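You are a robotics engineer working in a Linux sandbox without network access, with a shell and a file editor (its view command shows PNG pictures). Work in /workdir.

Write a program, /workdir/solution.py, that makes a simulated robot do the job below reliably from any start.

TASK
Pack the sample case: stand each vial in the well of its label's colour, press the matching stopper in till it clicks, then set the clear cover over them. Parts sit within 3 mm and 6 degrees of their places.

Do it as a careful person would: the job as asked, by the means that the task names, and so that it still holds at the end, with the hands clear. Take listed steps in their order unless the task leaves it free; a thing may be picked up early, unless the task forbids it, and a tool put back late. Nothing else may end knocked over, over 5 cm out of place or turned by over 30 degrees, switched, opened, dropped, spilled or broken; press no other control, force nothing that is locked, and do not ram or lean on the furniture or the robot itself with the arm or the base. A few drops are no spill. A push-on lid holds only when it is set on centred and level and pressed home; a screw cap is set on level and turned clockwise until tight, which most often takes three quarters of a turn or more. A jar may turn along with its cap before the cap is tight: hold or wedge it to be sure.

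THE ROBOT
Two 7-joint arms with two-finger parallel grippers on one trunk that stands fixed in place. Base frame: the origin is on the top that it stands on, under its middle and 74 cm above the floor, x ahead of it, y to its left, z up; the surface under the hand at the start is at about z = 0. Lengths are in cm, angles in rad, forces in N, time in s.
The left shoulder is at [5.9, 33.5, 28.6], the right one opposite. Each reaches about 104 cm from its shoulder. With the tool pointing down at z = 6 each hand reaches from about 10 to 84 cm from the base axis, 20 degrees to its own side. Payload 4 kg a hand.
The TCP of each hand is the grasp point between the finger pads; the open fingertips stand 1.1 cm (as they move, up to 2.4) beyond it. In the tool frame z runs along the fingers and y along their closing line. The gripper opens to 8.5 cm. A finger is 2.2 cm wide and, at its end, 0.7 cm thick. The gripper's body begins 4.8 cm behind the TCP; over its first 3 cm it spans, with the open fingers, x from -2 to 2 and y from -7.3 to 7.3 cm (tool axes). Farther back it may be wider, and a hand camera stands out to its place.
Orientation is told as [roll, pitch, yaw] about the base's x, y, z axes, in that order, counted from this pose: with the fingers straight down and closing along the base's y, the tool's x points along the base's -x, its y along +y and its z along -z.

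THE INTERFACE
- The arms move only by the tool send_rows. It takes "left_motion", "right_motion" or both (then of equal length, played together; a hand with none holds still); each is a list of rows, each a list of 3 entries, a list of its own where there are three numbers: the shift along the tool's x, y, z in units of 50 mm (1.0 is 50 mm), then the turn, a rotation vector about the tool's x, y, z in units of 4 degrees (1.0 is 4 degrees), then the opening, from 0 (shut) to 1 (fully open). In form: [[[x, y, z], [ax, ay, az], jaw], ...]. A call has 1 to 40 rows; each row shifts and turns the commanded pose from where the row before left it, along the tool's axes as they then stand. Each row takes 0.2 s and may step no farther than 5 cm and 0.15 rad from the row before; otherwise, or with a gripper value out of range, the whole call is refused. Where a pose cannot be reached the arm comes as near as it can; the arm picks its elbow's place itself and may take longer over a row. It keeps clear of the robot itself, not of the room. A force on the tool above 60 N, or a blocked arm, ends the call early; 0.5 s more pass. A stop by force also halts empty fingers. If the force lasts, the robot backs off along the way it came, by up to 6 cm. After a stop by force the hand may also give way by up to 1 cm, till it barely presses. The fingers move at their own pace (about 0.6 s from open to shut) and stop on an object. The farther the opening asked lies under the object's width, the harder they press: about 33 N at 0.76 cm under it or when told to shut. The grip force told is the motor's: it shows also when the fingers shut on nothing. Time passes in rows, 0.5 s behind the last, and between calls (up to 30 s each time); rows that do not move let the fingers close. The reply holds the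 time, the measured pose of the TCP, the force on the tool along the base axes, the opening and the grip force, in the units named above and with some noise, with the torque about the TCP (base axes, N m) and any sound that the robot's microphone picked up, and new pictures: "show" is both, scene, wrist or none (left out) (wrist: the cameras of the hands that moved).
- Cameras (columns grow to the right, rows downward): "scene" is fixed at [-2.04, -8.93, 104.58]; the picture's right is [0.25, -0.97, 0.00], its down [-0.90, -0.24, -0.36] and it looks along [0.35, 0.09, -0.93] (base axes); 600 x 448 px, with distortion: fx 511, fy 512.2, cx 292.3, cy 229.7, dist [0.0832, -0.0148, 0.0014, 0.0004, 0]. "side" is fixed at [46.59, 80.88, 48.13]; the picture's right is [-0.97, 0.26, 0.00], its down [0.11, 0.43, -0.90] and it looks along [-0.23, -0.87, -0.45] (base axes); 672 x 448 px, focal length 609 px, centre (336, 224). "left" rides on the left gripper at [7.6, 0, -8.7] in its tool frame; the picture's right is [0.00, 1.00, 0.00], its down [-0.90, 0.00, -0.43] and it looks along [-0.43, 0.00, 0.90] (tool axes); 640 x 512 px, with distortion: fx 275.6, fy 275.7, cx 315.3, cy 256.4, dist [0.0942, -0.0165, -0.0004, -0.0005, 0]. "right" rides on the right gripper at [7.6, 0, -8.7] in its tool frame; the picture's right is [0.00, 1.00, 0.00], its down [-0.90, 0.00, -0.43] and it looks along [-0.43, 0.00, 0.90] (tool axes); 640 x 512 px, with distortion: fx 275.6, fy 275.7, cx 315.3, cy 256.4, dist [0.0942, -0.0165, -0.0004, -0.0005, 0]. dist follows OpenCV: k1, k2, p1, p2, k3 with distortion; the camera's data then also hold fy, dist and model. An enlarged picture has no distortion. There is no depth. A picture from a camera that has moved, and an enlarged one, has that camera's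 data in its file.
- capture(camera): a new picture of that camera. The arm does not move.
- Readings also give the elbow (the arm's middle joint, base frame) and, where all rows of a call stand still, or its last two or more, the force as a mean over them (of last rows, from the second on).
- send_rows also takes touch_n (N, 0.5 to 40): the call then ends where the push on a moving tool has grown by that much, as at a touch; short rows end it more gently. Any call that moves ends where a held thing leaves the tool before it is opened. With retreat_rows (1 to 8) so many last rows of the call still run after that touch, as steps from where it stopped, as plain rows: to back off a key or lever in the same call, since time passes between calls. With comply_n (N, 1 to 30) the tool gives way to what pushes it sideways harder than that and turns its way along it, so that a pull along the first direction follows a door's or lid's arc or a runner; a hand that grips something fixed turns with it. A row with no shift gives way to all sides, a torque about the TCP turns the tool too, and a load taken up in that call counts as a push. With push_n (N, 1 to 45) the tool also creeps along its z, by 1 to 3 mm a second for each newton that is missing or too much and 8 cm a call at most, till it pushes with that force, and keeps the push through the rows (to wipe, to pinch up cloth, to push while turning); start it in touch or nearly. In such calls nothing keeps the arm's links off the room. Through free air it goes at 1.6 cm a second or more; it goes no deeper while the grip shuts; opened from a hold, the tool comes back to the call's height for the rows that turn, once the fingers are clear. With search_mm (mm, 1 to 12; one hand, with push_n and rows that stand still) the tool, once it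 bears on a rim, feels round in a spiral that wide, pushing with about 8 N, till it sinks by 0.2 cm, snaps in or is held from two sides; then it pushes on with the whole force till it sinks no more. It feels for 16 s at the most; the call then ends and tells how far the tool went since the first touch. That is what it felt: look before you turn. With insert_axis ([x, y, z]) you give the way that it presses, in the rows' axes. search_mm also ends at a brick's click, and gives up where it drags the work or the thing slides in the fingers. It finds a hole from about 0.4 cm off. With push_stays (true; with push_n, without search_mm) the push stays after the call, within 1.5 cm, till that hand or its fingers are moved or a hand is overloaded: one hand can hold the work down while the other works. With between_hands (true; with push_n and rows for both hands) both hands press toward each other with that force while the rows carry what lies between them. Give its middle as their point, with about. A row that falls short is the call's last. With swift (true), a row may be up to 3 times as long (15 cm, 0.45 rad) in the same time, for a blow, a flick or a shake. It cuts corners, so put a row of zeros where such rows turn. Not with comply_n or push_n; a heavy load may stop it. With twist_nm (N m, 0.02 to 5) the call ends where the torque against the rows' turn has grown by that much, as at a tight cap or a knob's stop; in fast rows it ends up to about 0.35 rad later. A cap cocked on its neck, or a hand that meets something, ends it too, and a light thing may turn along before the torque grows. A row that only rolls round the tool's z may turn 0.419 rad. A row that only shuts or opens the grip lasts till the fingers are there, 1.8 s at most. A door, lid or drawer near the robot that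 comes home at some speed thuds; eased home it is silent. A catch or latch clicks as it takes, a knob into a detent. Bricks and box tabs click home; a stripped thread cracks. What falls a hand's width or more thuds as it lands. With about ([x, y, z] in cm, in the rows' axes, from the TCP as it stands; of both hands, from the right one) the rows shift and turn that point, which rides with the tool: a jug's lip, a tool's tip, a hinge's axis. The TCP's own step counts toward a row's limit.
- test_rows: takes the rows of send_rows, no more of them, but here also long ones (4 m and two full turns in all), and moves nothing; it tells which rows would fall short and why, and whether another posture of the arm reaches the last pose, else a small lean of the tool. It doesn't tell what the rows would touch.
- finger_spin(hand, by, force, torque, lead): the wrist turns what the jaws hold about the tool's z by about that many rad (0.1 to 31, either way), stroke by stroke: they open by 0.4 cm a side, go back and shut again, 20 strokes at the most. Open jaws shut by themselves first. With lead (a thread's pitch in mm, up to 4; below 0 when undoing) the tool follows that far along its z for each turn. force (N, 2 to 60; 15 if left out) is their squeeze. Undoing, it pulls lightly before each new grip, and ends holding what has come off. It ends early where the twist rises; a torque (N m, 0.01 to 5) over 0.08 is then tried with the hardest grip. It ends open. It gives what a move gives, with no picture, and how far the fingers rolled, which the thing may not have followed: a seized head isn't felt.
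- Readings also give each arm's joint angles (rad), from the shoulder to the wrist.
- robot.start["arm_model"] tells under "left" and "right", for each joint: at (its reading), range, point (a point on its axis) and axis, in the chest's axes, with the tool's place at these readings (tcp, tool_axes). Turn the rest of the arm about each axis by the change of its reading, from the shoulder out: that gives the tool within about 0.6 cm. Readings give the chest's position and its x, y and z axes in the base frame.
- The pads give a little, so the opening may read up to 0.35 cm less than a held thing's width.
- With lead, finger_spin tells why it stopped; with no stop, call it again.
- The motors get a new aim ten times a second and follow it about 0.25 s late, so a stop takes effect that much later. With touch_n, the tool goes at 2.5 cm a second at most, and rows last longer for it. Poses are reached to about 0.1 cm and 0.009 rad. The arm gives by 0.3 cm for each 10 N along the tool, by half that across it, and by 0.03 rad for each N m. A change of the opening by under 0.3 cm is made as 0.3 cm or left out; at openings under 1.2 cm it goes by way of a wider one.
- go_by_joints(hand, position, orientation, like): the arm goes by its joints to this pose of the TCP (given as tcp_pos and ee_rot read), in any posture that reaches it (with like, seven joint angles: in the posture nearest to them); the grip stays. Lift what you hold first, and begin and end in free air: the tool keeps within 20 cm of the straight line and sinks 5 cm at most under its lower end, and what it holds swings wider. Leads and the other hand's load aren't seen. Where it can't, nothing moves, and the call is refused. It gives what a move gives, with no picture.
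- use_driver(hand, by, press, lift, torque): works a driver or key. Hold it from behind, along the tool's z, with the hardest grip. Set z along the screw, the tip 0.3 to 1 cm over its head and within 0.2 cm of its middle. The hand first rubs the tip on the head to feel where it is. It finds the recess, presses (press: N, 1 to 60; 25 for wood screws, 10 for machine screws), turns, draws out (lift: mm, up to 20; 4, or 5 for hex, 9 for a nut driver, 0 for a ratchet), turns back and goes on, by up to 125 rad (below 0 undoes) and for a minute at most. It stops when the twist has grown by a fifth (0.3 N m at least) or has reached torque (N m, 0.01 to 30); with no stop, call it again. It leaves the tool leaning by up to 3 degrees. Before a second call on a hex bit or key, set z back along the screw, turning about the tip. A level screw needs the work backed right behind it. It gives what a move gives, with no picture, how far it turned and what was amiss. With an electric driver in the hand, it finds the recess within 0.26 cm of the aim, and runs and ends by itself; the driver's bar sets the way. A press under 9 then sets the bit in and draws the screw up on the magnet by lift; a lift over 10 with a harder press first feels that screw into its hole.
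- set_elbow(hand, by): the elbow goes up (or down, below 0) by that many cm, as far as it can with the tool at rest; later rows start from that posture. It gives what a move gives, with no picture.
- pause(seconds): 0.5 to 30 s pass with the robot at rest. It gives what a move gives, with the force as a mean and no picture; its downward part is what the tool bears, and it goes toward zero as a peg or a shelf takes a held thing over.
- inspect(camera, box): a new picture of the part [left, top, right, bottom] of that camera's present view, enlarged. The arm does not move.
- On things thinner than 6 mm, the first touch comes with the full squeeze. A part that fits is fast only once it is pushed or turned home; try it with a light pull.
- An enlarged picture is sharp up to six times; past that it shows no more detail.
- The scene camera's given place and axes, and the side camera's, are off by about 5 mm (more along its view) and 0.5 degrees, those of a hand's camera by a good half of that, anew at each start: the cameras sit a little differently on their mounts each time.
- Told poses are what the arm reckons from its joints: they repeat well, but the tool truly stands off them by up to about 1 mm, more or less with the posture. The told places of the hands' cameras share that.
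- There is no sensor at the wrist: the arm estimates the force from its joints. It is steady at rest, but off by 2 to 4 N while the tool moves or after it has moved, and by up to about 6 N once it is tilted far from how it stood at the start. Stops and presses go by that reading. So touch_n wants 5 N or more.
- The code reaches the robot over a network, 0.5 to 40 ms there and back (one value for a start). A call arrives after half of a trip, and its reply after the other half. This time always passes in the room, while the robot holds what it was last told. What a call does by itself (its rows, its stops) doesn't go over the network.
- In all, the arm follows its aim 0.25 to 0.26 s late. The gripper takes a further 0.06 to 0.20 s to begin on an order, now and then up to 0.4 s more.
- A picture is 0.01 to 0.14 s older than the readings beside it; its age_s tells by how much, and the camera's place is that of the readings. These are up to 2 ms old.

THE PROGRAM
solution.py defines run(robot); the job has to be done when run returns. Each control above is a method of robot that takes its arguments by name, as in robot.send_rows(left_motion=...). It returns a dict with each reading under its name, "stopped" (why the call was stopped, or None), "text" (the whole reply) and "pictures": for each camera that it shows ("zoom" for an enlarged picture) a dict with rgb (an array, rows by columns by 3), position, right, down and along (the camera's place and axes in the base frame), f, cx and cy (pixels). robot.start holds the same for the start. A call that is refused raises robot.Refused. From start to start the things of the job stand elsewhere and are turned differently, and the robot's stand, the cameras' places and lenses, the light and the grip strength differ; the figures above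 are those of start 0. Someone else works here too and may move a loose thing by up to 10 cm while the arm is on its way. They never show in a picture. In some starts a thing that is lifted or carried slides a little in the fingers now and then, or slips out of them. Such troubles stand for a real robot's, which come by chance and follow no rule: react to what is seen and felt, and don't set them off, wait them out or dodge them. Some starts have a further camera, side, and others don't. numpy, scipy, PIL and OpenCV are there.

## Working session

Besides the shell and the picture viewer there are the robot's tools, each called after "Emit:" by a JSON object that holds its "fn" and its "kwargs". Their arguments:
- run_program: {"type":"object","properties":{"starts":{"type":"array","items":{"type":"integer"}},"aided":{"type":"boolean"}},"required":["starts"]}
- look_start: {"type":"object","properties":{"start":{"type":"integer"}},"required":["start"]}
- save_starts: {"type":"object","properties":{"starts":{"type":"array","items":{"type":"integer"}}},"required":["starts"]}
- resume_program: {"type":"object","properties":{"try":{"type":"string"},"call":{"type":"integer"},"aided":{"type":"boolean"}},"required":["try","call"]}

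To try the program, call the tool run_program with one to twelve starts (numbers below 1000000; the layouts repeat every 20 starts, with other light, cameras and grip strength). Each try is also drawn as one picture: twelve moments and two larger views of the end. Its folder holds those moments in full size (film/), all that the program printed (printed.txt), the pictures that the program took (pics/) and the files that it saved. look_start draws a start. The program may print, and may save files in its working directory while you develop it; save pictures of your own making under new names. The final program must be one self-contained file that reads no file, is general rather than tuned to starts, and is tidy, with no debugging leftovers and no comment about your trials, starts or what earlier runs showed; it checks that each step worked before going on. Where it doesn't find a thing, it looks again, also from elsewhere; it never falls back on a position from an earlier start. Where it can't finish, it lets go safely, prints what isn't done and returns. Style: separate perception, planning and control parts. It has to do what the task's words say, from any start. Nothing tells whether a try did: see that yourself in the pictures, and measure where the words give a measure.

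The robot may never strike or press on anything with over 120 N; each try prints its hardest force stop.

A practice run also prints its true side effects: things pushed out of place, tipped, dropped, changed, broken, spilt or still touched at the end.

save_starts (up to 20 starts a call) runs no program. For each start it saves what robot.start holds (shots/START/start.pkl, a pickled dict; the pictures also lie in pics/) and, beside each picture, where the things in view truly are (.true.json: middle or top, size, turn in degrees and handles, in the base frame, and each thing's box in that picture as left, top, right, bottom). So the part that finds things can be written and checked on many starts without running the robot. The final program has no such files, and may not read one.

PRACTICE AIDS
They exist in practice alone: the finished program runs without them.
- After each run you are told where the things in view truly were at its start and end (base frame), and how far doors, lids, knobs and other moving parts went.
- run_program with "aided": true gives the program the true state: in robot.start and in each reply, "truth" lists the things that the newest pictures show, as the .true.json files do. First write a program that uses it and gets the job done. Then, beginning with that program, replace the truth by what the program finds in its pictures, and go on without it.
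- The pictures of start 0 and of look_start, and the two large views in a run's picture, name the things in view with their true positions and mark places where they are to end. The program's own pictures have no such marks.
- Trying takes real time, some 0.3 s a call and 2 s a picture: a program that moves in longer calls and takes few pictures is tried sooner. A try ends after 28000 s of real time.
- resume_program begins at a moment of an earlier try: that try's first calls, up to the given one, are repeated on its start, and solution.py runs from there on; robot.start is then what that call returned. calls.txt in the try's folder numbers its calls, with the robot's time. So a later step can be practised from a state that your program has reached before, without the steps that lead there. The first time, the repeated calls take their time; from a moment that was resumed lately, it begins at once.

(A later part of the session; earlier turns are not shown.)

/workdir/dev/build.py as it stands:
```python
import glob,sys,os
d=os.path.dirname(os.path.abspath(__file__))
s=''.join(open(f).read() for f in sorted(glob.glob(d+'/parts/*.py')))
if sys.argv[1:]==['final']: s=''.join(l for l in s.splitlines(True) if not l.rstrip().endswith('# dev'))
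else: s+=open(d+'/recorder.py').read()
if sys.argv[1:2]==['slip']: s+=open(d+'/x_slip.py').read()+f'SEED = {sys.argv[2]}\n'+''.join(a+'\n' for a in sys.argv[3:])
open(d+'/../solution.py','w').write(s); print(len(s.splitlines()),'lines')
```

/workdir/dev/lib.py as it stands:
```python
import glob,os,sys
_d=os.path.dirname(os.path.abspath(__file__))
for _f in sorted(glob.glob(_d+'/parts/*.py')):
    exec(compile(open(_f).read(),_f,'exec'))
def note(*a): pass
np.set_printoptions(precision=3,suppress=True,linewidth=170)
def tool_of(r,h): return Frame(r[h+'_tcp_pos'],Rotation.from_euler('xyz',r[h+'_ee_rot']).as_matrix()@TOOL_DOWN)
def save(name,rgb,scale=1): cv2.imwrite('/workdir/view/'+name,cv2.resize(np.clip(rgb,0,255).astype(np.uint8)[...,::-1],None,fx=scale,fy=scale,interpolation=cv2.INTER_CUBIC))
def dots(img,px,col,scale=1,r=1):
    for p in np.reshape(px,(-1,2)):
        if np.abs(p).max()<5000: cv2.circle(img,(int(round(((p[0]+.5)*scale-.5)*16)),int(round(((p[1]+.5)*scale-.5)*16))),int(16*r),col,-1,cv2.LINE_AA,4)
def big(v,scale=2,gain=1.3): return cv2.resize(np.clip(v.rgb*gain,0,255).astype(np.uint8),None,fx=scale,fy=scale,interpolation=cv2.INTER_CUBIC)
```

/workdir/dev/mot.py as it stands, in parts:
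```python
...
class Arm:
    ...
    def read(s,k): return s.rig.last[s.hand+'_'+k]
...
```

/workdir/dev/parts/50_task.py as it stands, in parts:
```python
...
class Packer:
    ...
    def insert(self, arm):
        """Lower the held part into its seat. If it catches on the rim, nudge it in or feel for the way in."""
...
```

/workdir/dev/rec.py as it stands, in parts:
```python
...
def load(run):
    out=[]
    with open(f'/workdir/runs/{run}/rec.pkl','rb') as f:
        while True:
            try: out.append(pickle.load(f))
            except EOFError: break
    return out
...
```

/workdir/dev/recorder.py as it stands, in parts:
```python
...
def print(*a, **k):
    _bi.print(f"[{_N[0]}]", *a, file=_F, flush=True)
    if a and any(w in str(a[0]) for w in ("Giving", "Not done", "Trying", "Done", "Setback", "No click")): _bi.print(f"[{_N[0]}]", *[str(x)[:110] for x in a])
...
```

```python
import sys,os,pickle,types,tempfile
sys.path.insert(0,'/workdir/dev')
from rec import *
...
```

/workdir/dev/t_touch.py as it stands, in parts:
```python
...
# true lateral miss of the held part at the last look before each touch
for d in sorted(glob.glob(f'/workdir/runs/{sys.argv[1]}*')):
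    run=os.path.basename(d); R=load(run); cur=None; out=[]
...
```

```bash
cd /workdir; cp solution.py dev/final_v7.py; ls runs/023_start101; ls runs/023_start101/pics | tail -8; cat runs/023_start101/printed.txt; python3 - <<'E'
import glob,json,cv2,numpy as np,re,os
E
```

```text
calls.txt
film
film.png
pics
printed.txt
solution.py
457_zoom.json
457_zoom.png
460_right.json
460_right.png
461_zoom.json
461_zoom.png
467_right.json
467_right.png
Setback: the red stopper is not where it was.
Setback: the left arm found no way.
Done: the case is packed and covered.
```

```bash
cd /workdir; cat > dev/endview.py <<'E'
"""endview.py RUNPREFIX: enlarged last hand picture of each try (cover on), side by side"""
import sys,glob,json,os; sys.path.insert(0,'/workdir/dev')
from lib import *
tiles=[]
for d in sorted(glob.glob(f'/workdir/runs/{sys.argv[1]}*')):
    fs=sorted((f for f in glob.glob(d+'/pics/*.png') if 'zoom' not in f),key=lambda f:int(os.path.basename(f).split('_')[0]))
    row=[]
    for f in (fs[-5],fs[-1]):
        im=cv2.imread(f); im=im[40:360,140:500]; im=np.clip(im*(190/np.percentile(im,97)),0,255).astype(np.uint8); row.append(im)
    t=np.hstack(row); cv2.putText(t,d.split('start')[-1],(5,22),0,.8,(0,0,255),2); tiles.append(t)
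if len(tiles)%2: tiles.append(tiles[0]*0)
im=np.vstack([np.hstack(tiles[i:i+2]) for i in range(0,len(tiles),2)]); cv2.imwrite('/workdir/view/ends.png',im); print(im.shape)
E
python3 dev/endview.py 023
```

```text
(1600, 1440, 3)
```

View /workdir/view/ends.png

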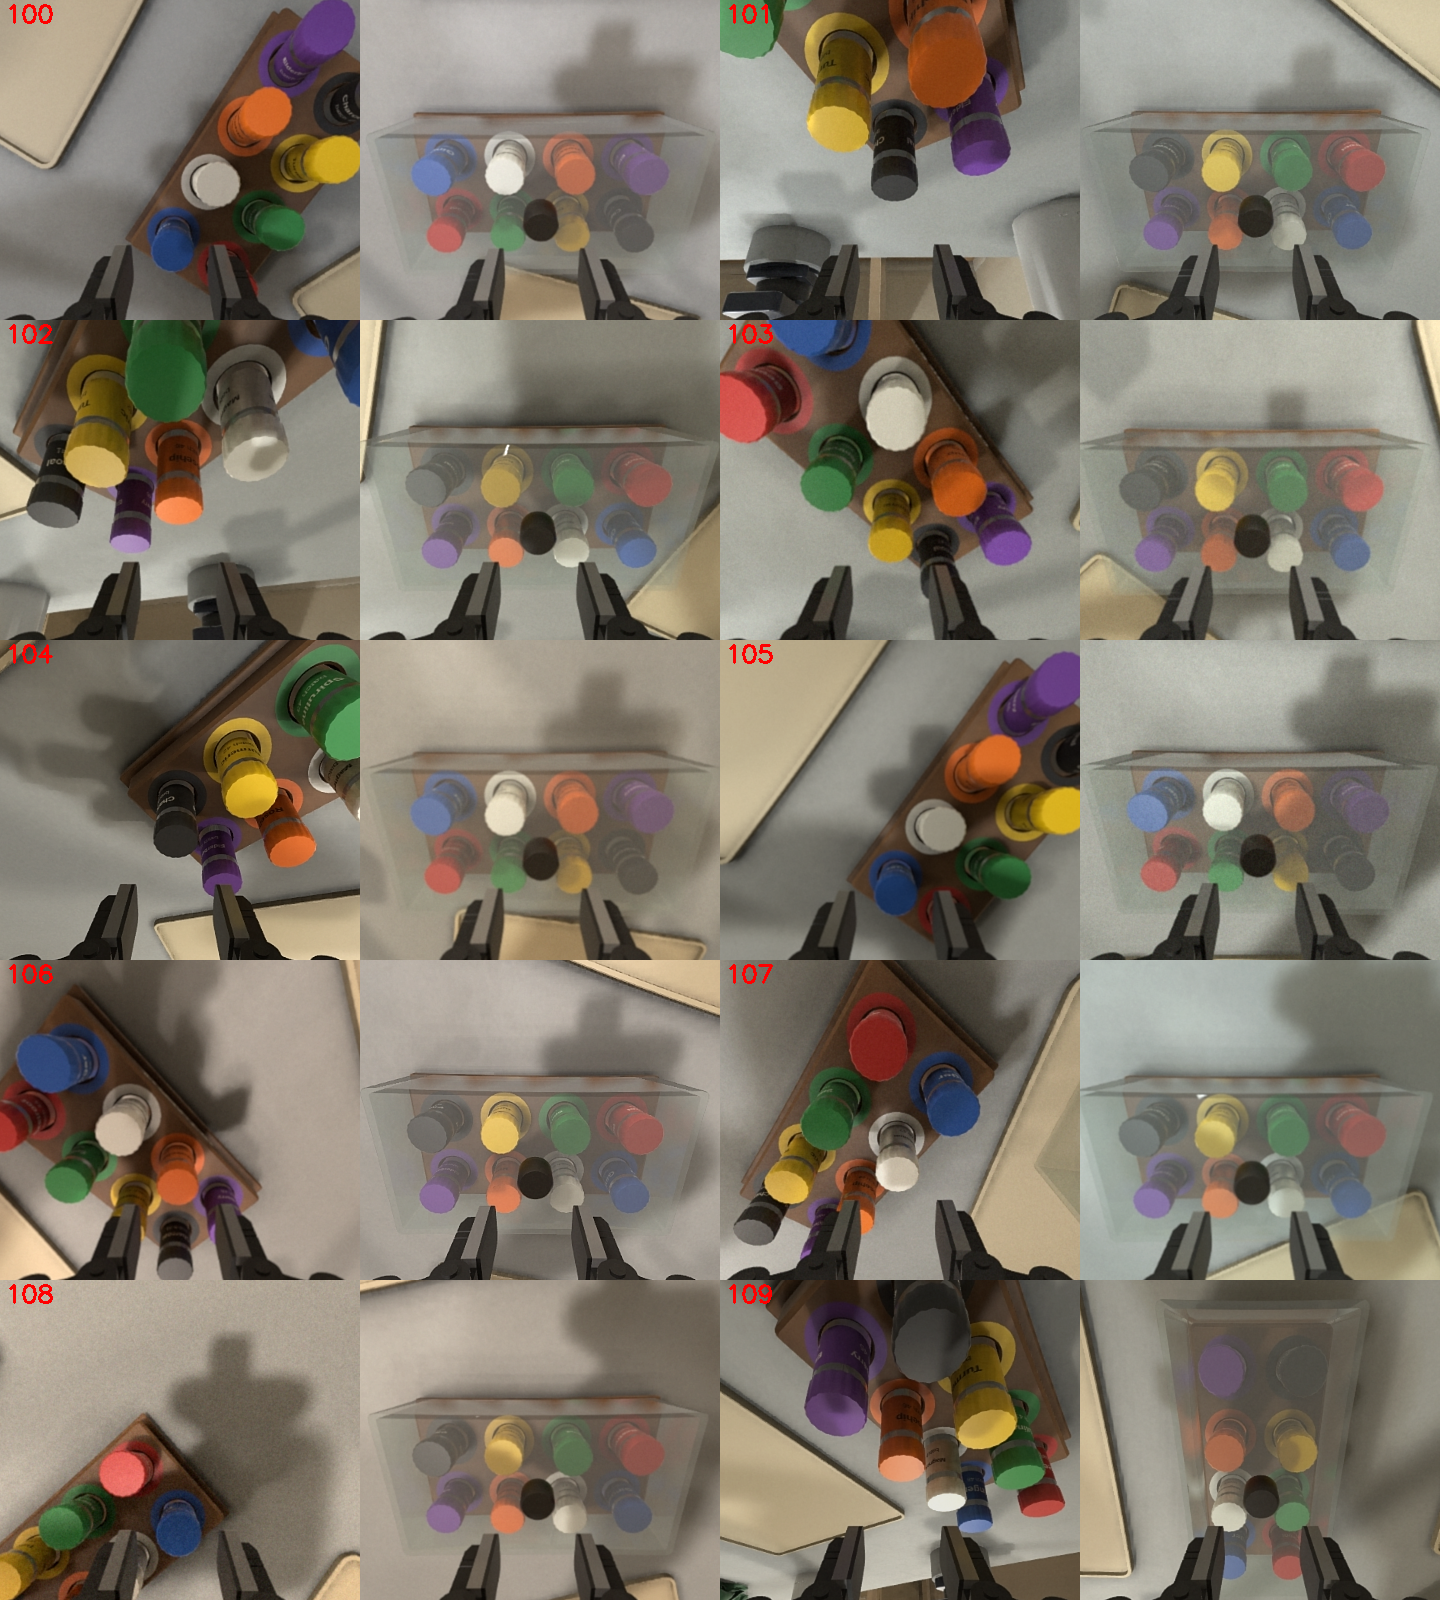

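```bash
cd /workdir
cmp solution.py dev/final_v7.py
```

```text
(no output)
```

Emit:
{"fn": "run_program", "kwargs": {"starts": [110,111,112,113,114,115,116,117,118,119]}}

```text
start 110: the program ran to its end; ended at 488 s after 353 calls; force stops 0; side effects: none; picture: runs/024_start110/film.png
truly, at the start (base frame, cm): sample case middle [38.9, -8.0, 1.6], turned 169.0 degrees; black vial middle [44.3, 9.6, 3.2], turned -42.0 degrees; yellow vial middle [39.9, 10.0, 3.2], turned -86.0 degrees; green vial middle [34.5, 11.3, 3.2], turned -118.0 degrees; red vial middle [50.6, 23.7, 3.2], turned -86.0 degrees; purple vial middle [42.1, 15.1, 3.2], turned 166.0 degrees; orange vial middle [36.9, 25.6, 3.2], turned 36.0 degrees; white vial middle [34.2, 20.2, 3.2], turned -7.0 degrees; blue vial middle [50.5, 14.7, 3.2], turned -101.0 degrees; case cover middle [45.7, -36.0, 5.0], turned -90.0 degrees; black stopper middle [14.9, -44.9, 1.0], turned -123.0 degrees; yellow stopper middle [35.5, -45.3, 1.4], turned -160.0 degrees; green stopper middle [35.9, -27.6, 1.4], turned -90.0 degrees; red stopper middle [34.9, -33.7, 1.4], turned -145.0 degrees; purple stopper middle [20.6, -23.6, 1.0], turned -102.0 degrees; orange stopper middle [14.6, -32.4, 1.0], turned -30.0 degrees
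truly, at the end (base frame, cm): sample case middle [38.9, -8.0, 1.6], turned 169.0 degrees; black vial middle [45.3, -11.5, 4.0], turned 107.0 degrees; yellow vial middle [40.8, -10.6, 4.0], turned -136.0 degrees; green vial middle [36.2, -9.8, 4.0], turned -37.0 degrees; red vial middle [31.7, -8.9, 4.0], turned -46.0 degrees; purple vial middle [46.1, -7.1, 4.0], turned -5.0 degrees; orange vial middle [41.6, -6.1, 4.0], turned -24.0 degrees; white vial middle [37.1, -5.2, 4.0], turned -88.0 degrees; blue vial middle [32.5, -4.5, 4.0], turned -51.0 degrees; case cover middle [38.9, -7.9, 5.8], turned -11.0 degrees; black stopper middle [45.3, -11.5, 6.9], turned 58.0 degrees; yellow stopper middle [40.8, -10.6, 6.9], turned -61.0 degrees; green stopper middle [36.2, -9.8, 6.9], turned 30.0 degrees; red stopper middle [31.7, -8.9, 6.9], turned -144.0 degrees; purple stopper middle [46.1, -7.1, 6.9], turned 168.0 degrees; orange stopper middle [41.6, -6.1, 6.9], turned 60.0 degrees
Done: the case is packed and covered.

start 111: the program ran to its end; ended at 484 s after 346 calls; force stops 0; side effects: none; picture: runs/024_start111/film.png
truly, at the start (base frame, cm): sample case middle [37.2, -5.3, 1.6], turned -33.0 degrees; black vial middle [41.2, 15.9, 3.2], turned 11.0 degrees; yellow vial middle [35.3, 27.8, 3.2], turned -94.0 degrees; green vial middle [35.7, 13.8, 3.2], turned -76.0 degrees; red vial middle [34.8, 19.2, 3.2], turned 98.0 degrees; purple vial middle [31.3, 12.8, 3.2], turned 1.0 degrees; orange vial middle [45.9, 19.4, 3.2], turned 101.0 degrees; white vial middle [45.9, 32.2, 3.2], turned 77.0 degrees; blue vial middle [46.0, 25.9, 3.2], turned 172.0 degrees; case cover middle [43.0, -30.6, 5.0], turned -92.0 degrees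; black stopper middle [26.9, -27.7, 1.4], turned -125.0 degrees; yellow stopper middle [33.4, -42.4, 1.4], turned -53.0 degrees; green stopper middle [33.4, -22.0, 1.4], turned -92.0 degrees; red stopper middle [33.2, -27.6, 1.4], turned -92.0 degrees; purple stopper middle [15.4, -28.0, 1.0], turned 45.0 degrees; orange stopper middle [16.8, -40.6, 1.0], turned 92.0 degrees
truly, at the end (base frame, cm): sample case middle [37.2, -5.3, 1.6], turned -33.0 degrees; black vial middle [32.8, 0.4, 4.0], turned 32.0 degrees; yellow vial middle [36.6, -2.1, 4.0], turned 177.0 degrees; green vial middle [40.4, -4.6, 4.0], turned -146.0 degrees; red vial middle [44.3, -7.1, 4.0], turned -111.0 degrees; purple vial middle [30.2, -3.4, 4.0], turned 52.0 degrees; orange vial middle [34.0, -5.9, 4.0], turned 160.0 degrees; white vial middle [37.9, -8.5, 4.0], turned 18.0 degrees; blue vial middle [41.8, -10.9, 4.0], turned 71.0 degrees; case cover middle [37.3, -5.2, 5.8], turned -33.0 degrees; black stopper middle [32.8, 0.4, 6.9], turned -175.0 degrees; yellow stopper middle [36.6, -2.1, 6.9], turned 8.0 degrees; green stopper middle [40.4, -4.6, 6.9], turned -143.0 degrees; red stopper middle [44.3, -7.1, 6.9], turned 110.0 degrees; purple stopper middle [30.2, -3.4, 6.9], turned 75.0 degrees; orange stopper middle [34.0, -5.9, 6.9], turned 123.0 degrees
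Done: the case is packed and covered.

start 112: the program ran to its end; ended at 513 s after 360 calls; force stops 0; side effects: none; picture: runs/024_start112/film.png
truly, at the start (base frame, cm): sample case middle [27.7, -9.8, 1.6], turned 40.0 degrees; black vial middle [35.0, 25.4, 3.2], turned -62.0 degrees; yellow vial middle [41.4, 7.6, 3.2], turned -90.0 degrees; green vial middle [42.0, 17.1, 3.2], turned -92.0 degrees; red vial middle [39.9, 26.7, 3.2], turned 27.0 degrees; purple vial middle [27.6, 12.4, 3.2], turned 140.0 degrees; orange vial middle [36.3, 18.7, 3.2], turned -165.0 degrees; white vial middle [30.1, 17.5, 3.2], turned -1.0 degrees; blue vial middle [38.8, 12.0, 3.2], turned 175.0 degrees; case cover middle [44.2, -41.5, 5.0], turned -100.0 degrees; black stopper middle [14.6, -34.2, 1.0], turned -111.0 degrees; yellow stopper middle [33.1, -48.0, 1.4], turned -100.0 degrees; green stopper middle [40.5, -25.7, 1.0], turned 125.0 degrees; red stopper middle [35.1, -37.0, 1.4], turned -100.0 degrees; purple stopper middle [7.0, -43.4, 1.0], turned 60.0 degrees; orange stopper middle [15.5, -48.8, 1.0], turned 133.0 degrees
truly, at the end (base frame, cm): sample case middle [27.7, -9.8, 1.6], turned 40.0 degrees; black vial middle [21.0, -12.5, 4.0], turned -102.0 degrees; yellow vial middle [24.5, -9.4, 4.0], turned -40.0 degrees; green vial middle [28.0, -6.4, 4.0], turned 167.0 degrees; red vial middle [31.5, -3.5, 4.0], turned -53.0 degrees; purple vial middle [23.9, -15.9, 4.0], turned -69.0 degrees; orange vial middle [27.5, -12.9, 4.0], turned 165.0 degrees; white vial middle [30.9, -10.1, 4.0], turned -20.0 degrees; blue vial middle [34.4, -7.0, 4.0], turned 114.0 degrees; case cover middle [27.6, -9.8, 5.8], turned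 40.0 degrees; black stopper middle [21.0, -12.5, 6.9], turned -131.0 degrees; yellow stopper middle [24.5, -9.4, 6.9], turned -40.0 degrees; green stopper middle [28.0, -6.4, 6.9], turned 155.0 degrees; red stopper middle [31.5, -3.5, 6.9], turned -150.0 degrees; purple stopper middle [23.9, -15.9, 6.9], turned 150.0 degrees; orange stopper middle [27.5, -12.9, 6.9], turned -77.0 degrees
Done: the case is packed and covered.

start 113: the program ran to its end; ended at 477 s after 345 calls; force stops 0; side effects: none; picture: runs/024_start113/film.png
truly, at the start (base frame, cm): sample case middle [37.8, -1.1, 1.6], turned -18.0 degrees; black vial middle [37.1, 26.2, 3.2], turned 41.0 degrees; yellow vial middle [33.5, 23.9, 3.2], turned 18.0 degrees; green vial middle [43.9, 37.3, 3.2], turned 110.0 degrees; red vial middle [35.2, 32.8, 3.2], turned 9.0 degrees; purple vial middle [39.6, 40.4, 3.2], turned -126.0 degrees; orange vial middle [47.4, 34.0, 3.2], turned 158.0 degrees; white vial middle [44.5, 18.7, 3.2], turned 84.0 degrees; blue vial middle [35.4, 38.1, 3.2], turned -10.0 degrees; case cover middle [44.6, -28.6, 5.0], turned -93.0 degrees; black stopper middle [12.8, -22.2, 1.0], turned -158.0 degrees; yellow stopper middle [34.4, -36.5, 1.4], turned -93.0 degrees; green stopper middle [35.3, -19.7, 1.4], turned -93.0 degrees; red stopper middle [35.0, -25.3, 1.4], turned -93.0 degrees; purple stopper middle [20.8, -16.4, 1.0], turned -1.0 degrees; orange stopper middle [20.0, -21.9, 1.0], turned -46.0 degrees
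truly, at the end (base frame, cm): sample case middle [37.8, -1.1, 1.6], turned -18.0 degrees; black vial middle [32.0, 3.2, 4.0], turned 67.0 degrees; yellow vial middle [36.3, 1.8, 4.0], turned -32.0 degrees; green vial middle [40.7, 0.4, 4.0], turned 50.0 degrees; red vial middle [45.1, -1.1, 4.0], turned -131.0 degrees; purple vial middle [30.5, -1.2, 4.0], turned -115.0 degrees; orange vial middle [34.9, -2.7, 4.0], turned 128.0 degrees; white vial middle [39.3, -3.9, 4.0], turned 54.0 degrees; blue vial middle [43.7, -5.5, 4.0], turned -149.0 degrees; case cover middle [37.9, -1.0, 5.8], turned -18.0 degrees; black stopper middle [32.0, 3.2, 6.9], turned 141.0 degrees; yellow stopper middle [36.3, 1.8, 6.9], turned -93.0 degrees; green stopper middle [40.7, 0.4, 6.9], turned -73.0 degrees; red stopper middle [45.1, -1.1, 6.9], turned 117.0 degrees; purple stopper middle [30.5, -1.2, 6.9], turned -81.0 degrees; orange stopper middle [34.9, -2.7, 6.9], turned -13.0 degrees
Done: the case is packed and covered.

start 114: the program ran to its end; ended at 528 s after 365 calls; force stops 0; side effects: none; picture: runs/024_start114/film.png
truly, at the start (base frame, cm): sample case middle [29.2, -3.6, 1.6], turned -35.0 degrees; black vial middle [37.4, 30.0, 3.2], turned 179.0 degrees; yellow vial middle [43.8, 12.1, 3.2], turned 8.0 degrees; green vial middle [35.4, 14.9, 3.2], turned -107.0 degrees; red vial middle [35.1, 34.9, 3.2], turned 14.0 degrees; purple vial middle [48.4, 18.5, 3.2], turned -146.0 degrees; orange vial middle [47.4, 29.3, 3.2], turned -146.0 degrees; white vial middle [37.4, 25.7, 3.2], turned -136.0 degrees; blue vial middle [41.8, 34.7, 3.2], turned -113.0 degrees; case cover middle [46.9, -31.5, 5.0], turned -72.0 degrees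; black stopper middle [21.5, -37.3, 1.0], turned -172.0 degrees; yellow stopper middle [40.1, -42.4, 1.4], turned -72.0 degrees; green stopper middle [37.2, -36.3, 1.4], turned 13.0 degrees; red stopper middle [33.2, -20.0, 1.0], turned 29.0 degrees; purple stopper middle [26.4, -45.2, 1.0], turned 18.0 degrees; orange stopper middle [12.8, -40.4, 1.0], turned 171.0 degrees
truly, at the end (base frame, cm): sample case middle [29.2, -3.5, 1.6], turned -35.0 degrees; black vial middle [25.0, 2.3, 4.0], turned 79.0 degrees; yellow vial middle [28.7, -0.3, 4.0], turned -92.0 degrees; green vial middle [32.5, -2.9, 4.0], turned 173.0 degrees; red vial middle [36.3, -5.5, 4.0], turned -116.0 degrees; purple vial middle [22.3, -1.4, 4.0], turned -56.0 degrees; orange vial middle [26.1, -4.0, 4.0], turned -111.0 degrees; white vial middle [29.8, -6.8, 4.0], turned -176.0 degrees; blue vial middle [33.6, -9.3, 4.0], turned 46.0 degrees; case cover middle [29.3, -3.5, 5.8], turned -35.0 degrees; black stopper middle [25.0, 2.3, 6.9], turned 108.0 degrees; yellow stopper middle [28.7, -0.3, 6.9], turned -63.0 degrees; green stopper middle [32.5, -2.9, 6.9], turned 73.0 degrees; red stopper middle [36.3, -5.5, 6.9], turned -152.0 degrees; purple stopper middle [22.3, -1.4, 6.9], turned -13.0 degrees; orange stopper middle [26.1, -4.0, 6.9], turned -150.0 degrees
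Done: the case is packed and covered.

start 115: the program ran to its end; ended at 522 s after 364 calls; force stops 0; side effects: none; picture: runs/024_start115/film.png
truly, at the start (base frame, cm): sample case middle [22.8, 6.5, 1.6], turned 149.0 degrees; black vial middle [34.5, 23.7, 3.2], turned 100.0 degrees; yellow vial middle [29.2, 22.4, 3.2], turned 51.0 degrees; green vial middle [39.9, 44.1, 3.2], turned 164.0 degrees; red vial middle [25.2, 34.3, 3.2], turned -32.0 degrees; purple vial middle [33.7, 40.5, 3.2], turned 105.0 degrees; orange vial middle [39.0, 33.0, 3.2], turned 54.0 degrees; white vial middle [39.4, 22.8, 3.2], turned 129.0 degrees; blue vial middle [30.4, 30.3, 3.2], turned 78.0 degrees; case cover middle [32.5, -22.5, 5.0], turned -90.0 degrees; black stopper middle [2.8, -11.0, 1.0], turned -49.0 degrees; yellow stopper middle [22.7, -30.9, 1.4], turned -90.0 degrees; green stopper middle [41.6, -15.6, 1.0], turned -10.0 degrees; red stopper middle [22.7, -19.7, 1.4], turned -90.0 degrees; purple stopper middle [13.9, -25.9, 1.4], turned 155.0 degrees; orange stopper middle [5.7, -24.3, 1.0], turned -36.0 degrees
truly, at the end (base frame, cm): sample case middle [22.8, 6.5, 1.6], turned 149.0 degrees; black vial middle [27.6, 1.0, 4.0], turned -10.0 degrees; yellow vial middle [23.6, 3.3, 4.0], turned 21.0 degrees; green vial middle [19.7, 5.7, 4.0], turned 155.0 degrees; red vial middle [15.7, 8.0, 4.0], turned -32.0 degrees; purple vial middle [29.9, 4.9, 4.0], turned -145.0 degrees; orange vial middle [25.9, 7.4, 4.0], turned 29.0 degrees; white vial middle [22.0, 9.6, 4.0], turned 38.0 degrees; blue vial middle [18.1, 12.1, 4.0], turned 99.0 degrees; case cover middle [22.9, 6.6, 5.8], turned -31.0 degrees; black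 stopper middle [27.6, 1.0, 6.9], turned -149.0 degrees; yellow stopper middle [23.6, 3.3, 6.9], turned -101.0 degrees; green stopper middle [19.7, 5.7, 6.9], turned 19.0 degrees; red stopper middle [15.7, 8.0, 6.9], turned 90.0 degrees; purple stopper middle [29.9, 4.9, 6.9], turned -35.0 degrees; orange stopper middle [25.9, 7.4, 6.9], turned 5.0 degrees
Done: the case is packed and covered.

start 116: the program ran to its end; ended at 498 s after 353 calls; force stops 0; side effects: none; picture: runs/024_start116/film.png
truly, at the start (base frame, cm): sample case middle [23.7, 6.3, 1.6], turned 172.0 degrees; black vial middle [35.9, 32.7, 3.2], turned 3.0 degrees; yellow vial middle [43.2, 29.8, 3.2], turned -123.0 degrees; green vial middle [43.6, 24.2, 3.2], turned -134.0 degrees; red vial middle [27.8, 38.6, 3.2], turned 50.0 degrees; purple vial middle [42.9, 42.8, 3.2], turned -23.0 degrees; orange vial middle [43.1, 38.5, 3.2], turned -10.0 degrees; white vial middle [32.4, 21.1, 3.2], turned -141.0 degrees; blue vial middle [33.5, 27.3, 3.2], turned 135.0 degrees; case cover middle [40.7, -24.8, 5.0], turned -83.0 degrees; black stopper middle [24.4, -35.1, 1.4], turned 129.0 degrees; yellow stopper middle [30.4, -23.8, 1.4], turned -160.0 degrees; green stopper middle [30.0, -16.2, 1.4], turned -4.0 degrees; red stopper middle [36.9, -10.5, 1.0], turned -170.0 degrees; purple stopper middle [11.7, -26.2, 1.0], turned 98.0 degrees; orange stopper middle [13.5, -16.1, 1.0], turned -57.0 degrees
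truly, at the end (base frame, cm): sample case middle [23.7, 6.3, 1.6], turned 172.0 degrees; black vial middle [30.2, 3.2, 4.0], turned 123.0 degrees; yellow vial middle [25.7, 3.8, 4.0], turned 157.0 degrees; green vial middle [21.1, 4.4, 4.0], turned -114.0 degrees; red vial middle [16.5, 5.1, 4.0], turned 50.0 degrees; purple vial middle [30.8, 7.8, 4.0], turned 167.0 degrees; orange vial middle [26.3, 8.3, 4.0], turned -120.0 degrees; white vial middle [21.7, 9.0, 4.0], turned 169.0 degrees; blue vial middle [17.2, 9.5, 4.0], turned 56.0 degrees; case cover middle [23.7, 6.4, 5.8], turned -8.0 degrees; black stopper middle [30.2, 3.2, 6.9], turned -30.0 degrees; yellow stopper middle [25.7, 3.8, 6.9], turned 179.0 degrees; green stopper middle [21.1, 4.4, 6.9], turned 76.0 degrees; red stopper middle [16.5, 5.1, 6.9], turned 120.0 degrees; purple stopper middle [30.8, 7.8, 6.9], turned 148.0 degrees; orange stopper middle [26.3, 8.3, 6.9], turned -27.0 degrees
Done: the case is packed and covered.

start 117: the program ran to its end; ended at 499 s after 356 calls; force stops 0; side effects: none; picture: runs/024_start117/film.png
truly, at the start (base frame, cm): sample case middle [34.6, -4.1, 1.6], turned -40.0 degrees; black vial middle [42.0, 28.7, 3.2], turned 130.0 degrees; yellow vial middle [49.9, 29.8, 3.2], turned -137.0 degrees; green vial middle [50.3, 23.4, 3.2], turned -123.0 degrees; red vial middle [36.7, 21.7, 3.2], turned 40.0 degrees; purple vial middle [47.9, 12.9, 3.2], turned -49.0 degrees; orange vial middle [39.1, 15.7, 3.2], turned -113.0 degrees; white vial middle [50.4, 34.5, 3.2], turned -31.0 degrees; blue vial middle [37.8, 34.2, 3.2], turned -108.0 degrees; case cover middle [46.2, -38.2, 5.0], turned -94.0 degrees; black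 stopper middle [12.5, -42.2, 1.0], turned -24.0 degrees; yellow stopper middle [35.8, -45.9, 1.4], turned -94.0 degrees; green stopper middle [36.2, -28.4, 1.4], turned 50.0 degrees; red stopper middle [36.6, -34.7, 1.4], turned -94.0 degrees; purple stopper middle [17.3, -19.3, 1.0], turned 0.0 degrees; orange stopper middle [15.0, -28.7, 1.0], turned -71.0 degrees
truly, at the end (base frame, cm): sample case middle [34.6, -4.0, 1.6], turned -41.0 degrees; black vial middle [30.9, 2.2, 4.0], turned 48.0 degrees; yellow vial middle [34.4, -0.7, 4.0], turned -167.0 degrees; green vial middle [37.9, -3.7, 4.0], turned 97.0 degrees; red vial middle [41.4, -6.8, 4.0], turned -61.0 degrees; purple vial middle [27.9, -1.3, 4.0], turned -69.0 degrees; orange vial middle [31.4, -4.3, 4.0], turned -113.0 degrees; white vial middle [34.9, -7.2, 4.0], turned -11.0 degrees; blue vial middle [38.4, -10.2, 4.0], turned -18.0 degrees; case cover middle [34.7, -4.0, 5.8], turned -41.0 degrees; black stopper middle [30.9, 2.2, 6.9], turned -34.0 degrees; yellow stopper middle [34.4, -0.7, 6.9], turned -24.0 degrees; green stopper middle [37.9, -3.7, 6.9], turned 150.0 degrees; red stopper middle [41.4, -6.8, 6.9], turned -75.0 degrees; purple stopper middle [27.9, -1.3, 6.9], turned 12.0 degrees; orange stopper middle [31.4, -4.3, 6.9], turned -60.0 degrees
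Done: the case is packed and covered.

start 118: the program ran to its end; ended at 522 s after 373 calls; force stops 0; side effects: none; picture: runs/024_start118/film.png
truly, at the start (base frame, cm): sample case middle [33.0, -10.4, 1.6], turned 151.0 degrees; black vial middle [28.6, 28.7, 3.2], turned -85.0 degrees; yellow vial middle [40.0, 7.3, 3.2], turned -29.0 degrees; green vial middle [30.7, 5.5, 3.2], turned -100.0 degrees; red vial middle [31.9, 19.6, 3.2], turned 165.0 degrees; purple vial middle [43.2, 19.3, 3.2], turned -176.0 degrees; orange vial middle [37.9, 24.9, 3.2], turned -155.0 degrees; white vial middle [33.7, 12.5, 3.2], turned -74.0 degrees; blue vial middle [45.7, 27.5, 3.2], turned 16.0 degrees; case cover middle [38.1, -37.3, 5.0], turned -91.0 degrees; yellow stopper middle [28.1, -45.5, 1.4], turned -91.0 degrees; green stopper middle [28.4, -28.7, 1.4], turned -91.0 degrees; red stopper middle [29.2, -39.8, 1.4], turned 28.0 degrees; purple stopper middle [19.9, -28.1, 1.4], turned -2.0 degrees; orange stopper middle [20.9, -36.8, 1.4], turned -65.0 degrees; white stopper middle [7.6, -24.1, 1.0], turned 5.0 degrees
truly, at the end (base frame, cm): sample case middle [33.0, -10.4, 1.6], turned 151.0 degrees; black vial middle [38.0, -15.7, 4.0], turned -176.0 degrees; yellow vial middle [33.9, -13.5, 4.0], turned -49.0 degrees; green vial middle [29.8, -11.4, 4.0], turned -71.0 degrees; red vial middle [25.8, -9.1, 4.0], turned -104.0 degrees; purple vial middle [40.1, -11.8, 4.0], turned 16.0 degrees; orange vial middle [36.1, -9.5, 4.0], turned 105.0 degrees; white vial middle [32.1, -7.3, 4.0], turned -144.0 degrees; blue vial middle [28.1, -5.0, 4.0], turned -14.0 degrees; case cover middle [33.0, -10.4, 5.8], turned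 -29.0 degrees; black stopper middle [38.0, -15.7, 6.9], turned 167.0 degrees; yellow stopper middle [33.9, -13.5, 6.9], turned 138.0 degrees; green stopper middle [29.8, -11.4, 6.9], turned -82.0 degrees; red stopper middle [25.8, -9.1, 6.9], turned 88.0 degrees; purple stopper middle [40.1, -11.8, 6.9], turned -151.0 degrees; orange stopper middle [36.1, -9.5, 6.9], turned -25.0 degrees
Done: the case is packed and covered.

start 119: the program ran to its end; ended at 490 s after 350 calls; force stops 0; side effects: none; picture: runs/024_start119/film.png
truly, at the start (base frame, cm): sample case middle [25.9, 5.3, 1.6], turned 26.0 degrees; black vial middle [41.0, 33.9, 3.2], turned 62.0 degrees; yellow vial middle [40.1, 44.9, 3.2], turned 39.0 degrees; green vial middle [43.6, 29.4, 3.2], turned 138.0 degrees; red vial middle [29.5, 23.4, 3.2], turned 116.0 degrees; purple vial middle [40.9, 39.7, 3.2], turned -104.0 degrees; orange vial middle [38.9, 24.0, 3.2], turned 46.0 degrees; white vial middle [31.9, 32.4, 3.2], turned 123.0 degrees; blue vial middle [33.5, 41.9, 3.2], turned 179.0 degrees; case cover middle [37.5, -22.5, 5.0], turned -90.0 degrees; black stopper middle [25.3, -25.8, 1.4], turned -180.0 degrees; yellow stopper middle [26.4, -33.8, 1.4], turned 1.0 degrees; green stopper middle [27.7, -14.1, 1.4], turned -90.0 degrees; red stopper middle [27.7, -19.7, 1.4], turned -90.0 degrees; purple stopper middle [7.6, -21.2, 1.0], turned -136.0 degrees; orange stopper middle [13.4, -19.4, 1.0], turned 17.0 degrees
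truly, at the end (base frame, cm): sample case middle [25.9, 5.3, 1.6], turned 26.0 degrees; black vial middle [18.8, 4.3, 4.0], turned 133.0 degrees; yellow vial middle [22.9, 6.4, 4.0], turned -40.0 degrees; green vial middle [27.0, 8.4, 4.0], turned 85.0 degrees; red vial middle [31.2, 10.3, 4.0], turned -54.0 degrees; purple vial middle [20.8, 0.1, 4.0], turned -85.0 degrees; orange vial middle [24.9, 2.2, 4.0], turned 6.0 degrees; white vial middle [29.1, 4.3, 4.0], turned 64.0 degrees; blue vial middle [33.2, 6.3, 4.0], turned -1.0 degrees; case cover middle [26.0, 5.3, 5.8], turned -154.0 degrees; black stopper middle [18.8, 4.3, 6.9], turned -160.0 degrees; yellow stopper middle [22.9, 6.4, 6.9], turned 10.0 degrees; green stopper middle [27.0, 8.4, 6.9], turned -40.0 degrees; red stopper middle [31.2, 10.3, 6.9], turned 170.0 degrees; purple stopper middle [20.8, 0.1, 6.9], turned 165.0 degrees; orange stopper middle [24.9, 2.2, 6.9], turned 167.0 degrees
Done: the case is packed and covered.
```

```bash
cd /workdir; sed -i 's/for f in (fs\[-5\],fs\[-1\]):/for f in (fs[-1],):/; s/if len(tiles)%2: tiles.append(tiles\[0\]\*0)/tiles+=[tiles[0]*0]*(-len(tiles)%4)/; s/tiles\[i:i+2\]) for i in range(0,len(tiles),2)/tiles[i:i+4]) for i in range(0,len(tiles),4)/' dev/endview.py; python3 dev/endview.py 024
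```

```text
(960, 1440, 3)
```

View /workdir/view/ends.png

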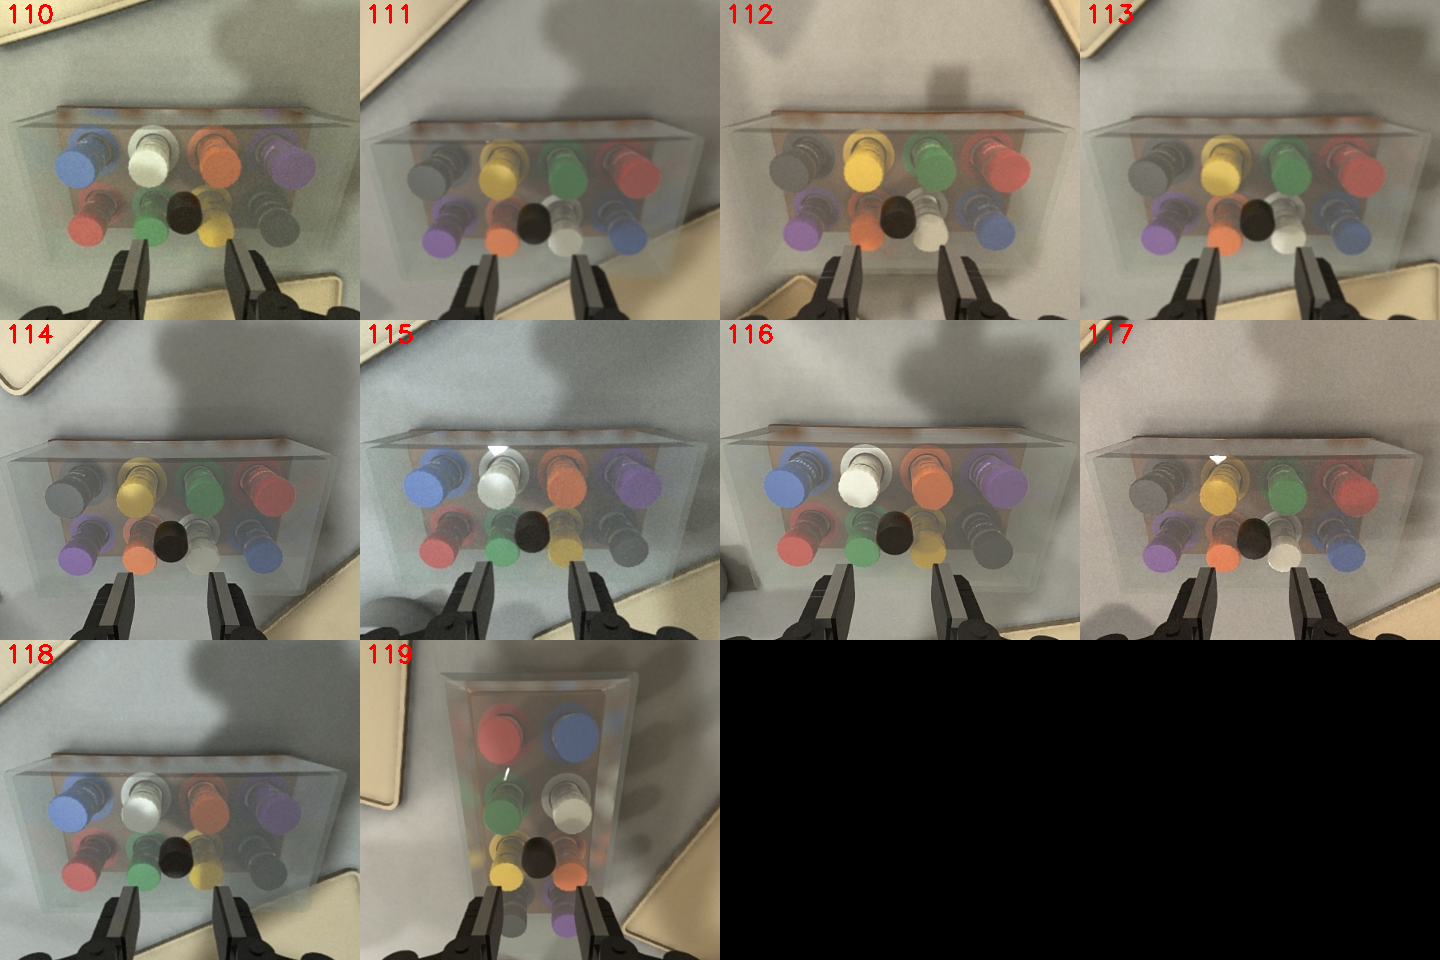

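```bash
cd /workdir; python3 dev/build.py; python3 - <<'E'
import glob,json,os,numpy as np
for run in ('023_start101',):
    fs=sorted(glob.glob(f'/workdir/runs/{run}/pics/*.json'),key=lambda f:int(os.path.basename(f).split('_')[0]))
    out=[]
    for f in fs:
        n=int(os.path.basename(f).split('_')[0])
        if n>230 and 'zoom' not in f:
            d=json.load(open(f)); p=d.get('position') or d.get('camera',{}).get('position'); out.append(f"{os.path.basename(f)[:5]}{np.round(p).astype(int).tolist()}".replace(' ',''))
    print(' '.join(out))
E
```

```text
2164 lines
232_r[40,-13,21] 236_r[36,-35,20] 238_r[36,-35,14] 244_r[32,-12,19] 252_r[32,-12,21] 255_r[44,-30,20] 257_r[44,-30,13] 262_r[40,-32,30] 275_r[33,-62,21] 277_r[34,-62,15] 283_r[35,-13,21] 291_r[35,-13,22] 294_r[17,-63,20] 296_r[18,-63,14] 303_r[34,-8,19] 310_r[34,-8,21] 313_r[45,-18,21] 315_r[45,-18,15] 325_r[28,-6,21] 331_r[28,-6,22] 337_r[44,-48,21] 339_r[44,-48,15] 346_r[30,-9,20] 352_r[30,-9,22] 361_l[25,-36,21] 363_l[25,-36,14] 382_r[34,-34,30] 412_l[22,-41,21] 414_l[22,-41,15] 422_l[31,-21,20] 428_l[31,-21,22] 433_r[8,-53,15] 435_r[8,-53,9] 442_r[35,-14,15] 449_r[35,-14,17] 452_r[51,-42,24] 454_r[52,-42,22] 460_r[26,-6,27] 467_r[26,-6,25]
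```

Emit:
{"fn": "run_program", "kwargs": {"starts": [101], "aided": true}}

```text
start 101: the program ran to its end; ended at 576 s after 404 calls; force stops 0; side effects: none; picture: runs/025_start101/film.png
truly, at the start (base frame, cm): sample case middle [30.3, -12.7, 1.6], turned 29.0 degrees; black vial middle [42.7, 5.9, 3.2], turned 64.0 degrees; yellow vial middle [36.5, 10.3, 3.2], turned 25.0 degrees; green vial middle [48.9, 5.4, 3.2], turned 69.0 degrees; red vial middle [38.3, 23.9, 3.2], turned -83.0 degrees; purple vial middle [44.5, 17.2, 3.2], turned 121.0 degrees; orange vial middle [38.1, 3.4, 3.2], turned 41.0 degrees; white vial middle [50.7, 17.7, 3.2], turned 162.0 degrees; blue vial middle [38.2, 18.1, 3.2], turned 103.0 degrees; case cover middle [44.1, -42.7, 5.0], turned -85.0 degrees; black stopper middle [12.0, -41.6, 1.0], turned -165.0 degrees; yellow stopper middle [34.9, -55.0, 1.4], turned 80.0 degrees; green stopper middle [32.0, -33.9, 1.4], turned -21.0 degrees; red stopper middle [35.1, -28.4, 1.0], turned 14.0 degrees; purple stopper middle [28.8, -29.4, 1.0], turned 171.0 degrees; orange stopper middle [20.7, -55.5, 1.0], turned -156.0 degrees
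truly, at the end (base frame, cm): sample case middle [30.3, -12.7, 1.6], turned 29.0 degrees; black vial middle [23.1, -14.0, 4.0], turned 84.0 degrees; yellow vial middle [27.2, -11.7, 4.0], turned 65.0 degrees; green vial middle [31.2, -9.6, 4.0], turned 38.0 degrees; red vial middle [35.2, -7.3, 4.0], turned 117.0 degrees; purple vial middle [25.4, -18.0, 4.0], turned 71.0 degrees; orange vial middle [29.4, -15.8, 4.0], turned 21.0 degrees; white vial middle [33.4, -13.6, 4.0], turned 122.0 degrees; blue vial middle [37.5, -11.3, 4.0], turned 78.0 degrees; case cover middle [30.3, -12.6, 5.8], turned 29.0 degrees; black stopper middle [23.1, -14.0, 6.9], turned -65.0 degrees; yellow stopper middle [27.2, -11.7, 6.9], turned 169.0 degrees; green stopper middle [31.2, -9.6, 6.9], turned -41.0 degrees; red stopper middle [35.2, -7.3, 6.9], turned -50.0 degrees; purple stopper middle [25.4, -18.0, 6.9], turned -99.0 degrees; orange stopper middle [29.4, -15.8, 6.9], turned -98.0 degrees
[315] Setback: the left arm found no way.
[404] Done: the case is packed and covered.
real 624 calls 404
```

```bash
cd /workdir; cp dev/final_v7.py solution.py; r=$(ls -d runs/025*); grep -n -E "Setback|stopper [0-9]" $r/log.txt | cut -c1-100
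```

```text
114:[182] green stopper 245.8 0.75
127:[202] purple stopper 273.4 0.8
140:[220] red stopper 296.6 0.8
153:[239] yellow stopper 320.6 0.17
165:[256] blue stopper 343.9 0.98
181:[277] orange stopper 371.5 0.92
193:[294] white stopper 395.6 1.55
198:[315] Setback: the left arm found no way.
204:[335] white stopper 480.1 2.01
217:[363] black stopper 515.2 3.06
```

```bash
cd /workdir && cmp solution.py dev/final_v7.py && echo SAME && wc -l solution.py && python3 -c "import ast;ast.parse(open('solution.py').read());print('parses')" && grep -n -i -E "open\(|pickle|truth|imwrite|\.save\(|debug|trial|start [0-9]" solution.py | head -20; grep -n "print(" solution.py | head -40
```

```text
SAME
2095 solution.py
parses
1639:            print(f"Trying again: {setback}.")
1985:            print(f"No click was heard from the {part}, though it was pressed hard.")
2072:            print(f"Setback: {setback}.")
2084:        print(f"Not done: {', '.join(undone)}." if undone else "Done: the case is packed and covered.")
2094:        print(f"Giving up: {trouble!r}.")
```

```bash
cd /workdir && ls runs | tail -30 && sed -n 1,60p solution.py
```

```text
020_start28
020_start30
020_start37
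020_start39
021_start37
022_start44
022_start46
022_start57
022_start60
023_start100
023_start101
023_start102
023_start103
023_start104
023_start105
023_start106
023_start107
023_start108
023_start109
024_start110
024_start111
024_start112
024_start113
024_start114
024_start115
024_start116
024_start117
024_start118
024_start119
025_start101
"""Pack the sample case: vials into their wells, stoppers pressed in, the cover on top.

Lengths are in cm, angles in rad, forces in N, all in the robot's base frame unless told otherwise.
The file has five parts: geometry, perception, planning, control and the task itself.
"""
from collections import Counter
from contextlib import suppress
from copy import copy
from dataclasses import dataclass
from functools import lru_cache, partial
from itertools import chain, islice, product

import cv2
import numpy as np
from scipy import ndimage
from scipy.optimize import least_squares, linear_sum_assignment
from scipy.spatial.transform import Rotation

# ======================================================================================
# Geometry: frames, solids, and the measures of the parts and of the robot
# ======================================================================================

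UP = np.array([0.0, 0.0, 1.0])
TOOL_DOWN = np.diag([-1.0, 1.0, -1.0])

TRAY_FLOOR = 0.4
CASE_SIZE = (20.0, 10.4, 3.2)
CASE_LEDGE = 1.2                       # height of the wells' floors and of the cover's seat
WELLS = np.array([[x, y] for x in (6.9, 2.3, -2.3, -6.9) for y in (2.3, -2.3)])
RING_RADII = (1.35, 2.0)
VIAL_RADIUS, VIAL_HEIGHT = 1.2, 5.5
LABEL = (2.43, 5.0)                    # lower and upper edge, above the vial's foot
PLUG_RADIUS, PLUG_HEIGHT = 1.0, 0.8
HEAD_RADIUS, TOP_RADIUS, STOPPER_HEIGHT = 1.3, 1.185, 2.0
COVER_SIZE = (19.8, 10.2, 7.25)
COVER_WALL = 0.25
KNOB_RADIUS, KNOB_TOP = 1.1, 9.2
HEIGHTS = {"vial": VIAL_HEIGHT, "stopper": STOPPER_HEIGHT, "cover": KNOB_TOP}
GRIP_HEIGHTS = {"vial": 4.0, "stopper": 1.4, "cover": 8.4}      # where the pads take a part, above its foot
GRIP_WIDTHS = {"vial": 2 * VIAL_RADIUS, "stopper": 2 * HEAD_RADIUS, "cover": 2 * KNOB_RADIUS}

FULL_OPENING = 8.5
WORK_OPENING = 3.6                     # to reach round a part and to let go of it
FINGERTIP = 2.4                        # beyond the TCP, at the small openings used here
LINKS = np.array([42.1, 31.4])         # upper arm and forearm
LINK_RADIUS = 4.6
WRIST = 31.0                           # behind the TCP
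CAMERA_SEAT = np.array([7.6, 0.0, -8.7])


def wrap(angle, period=2 * np.pi):
    return (angle + period / 2) % period - period / 2


def unit(vectors):
    return vectors / np.maximum(np.linalg.norm(vectors, axis=-1, keepdims=True), 1e-9)


def heading(yaw):
    return np.array([np.cos(yaw), np.sin(yaw), 0.0])
```

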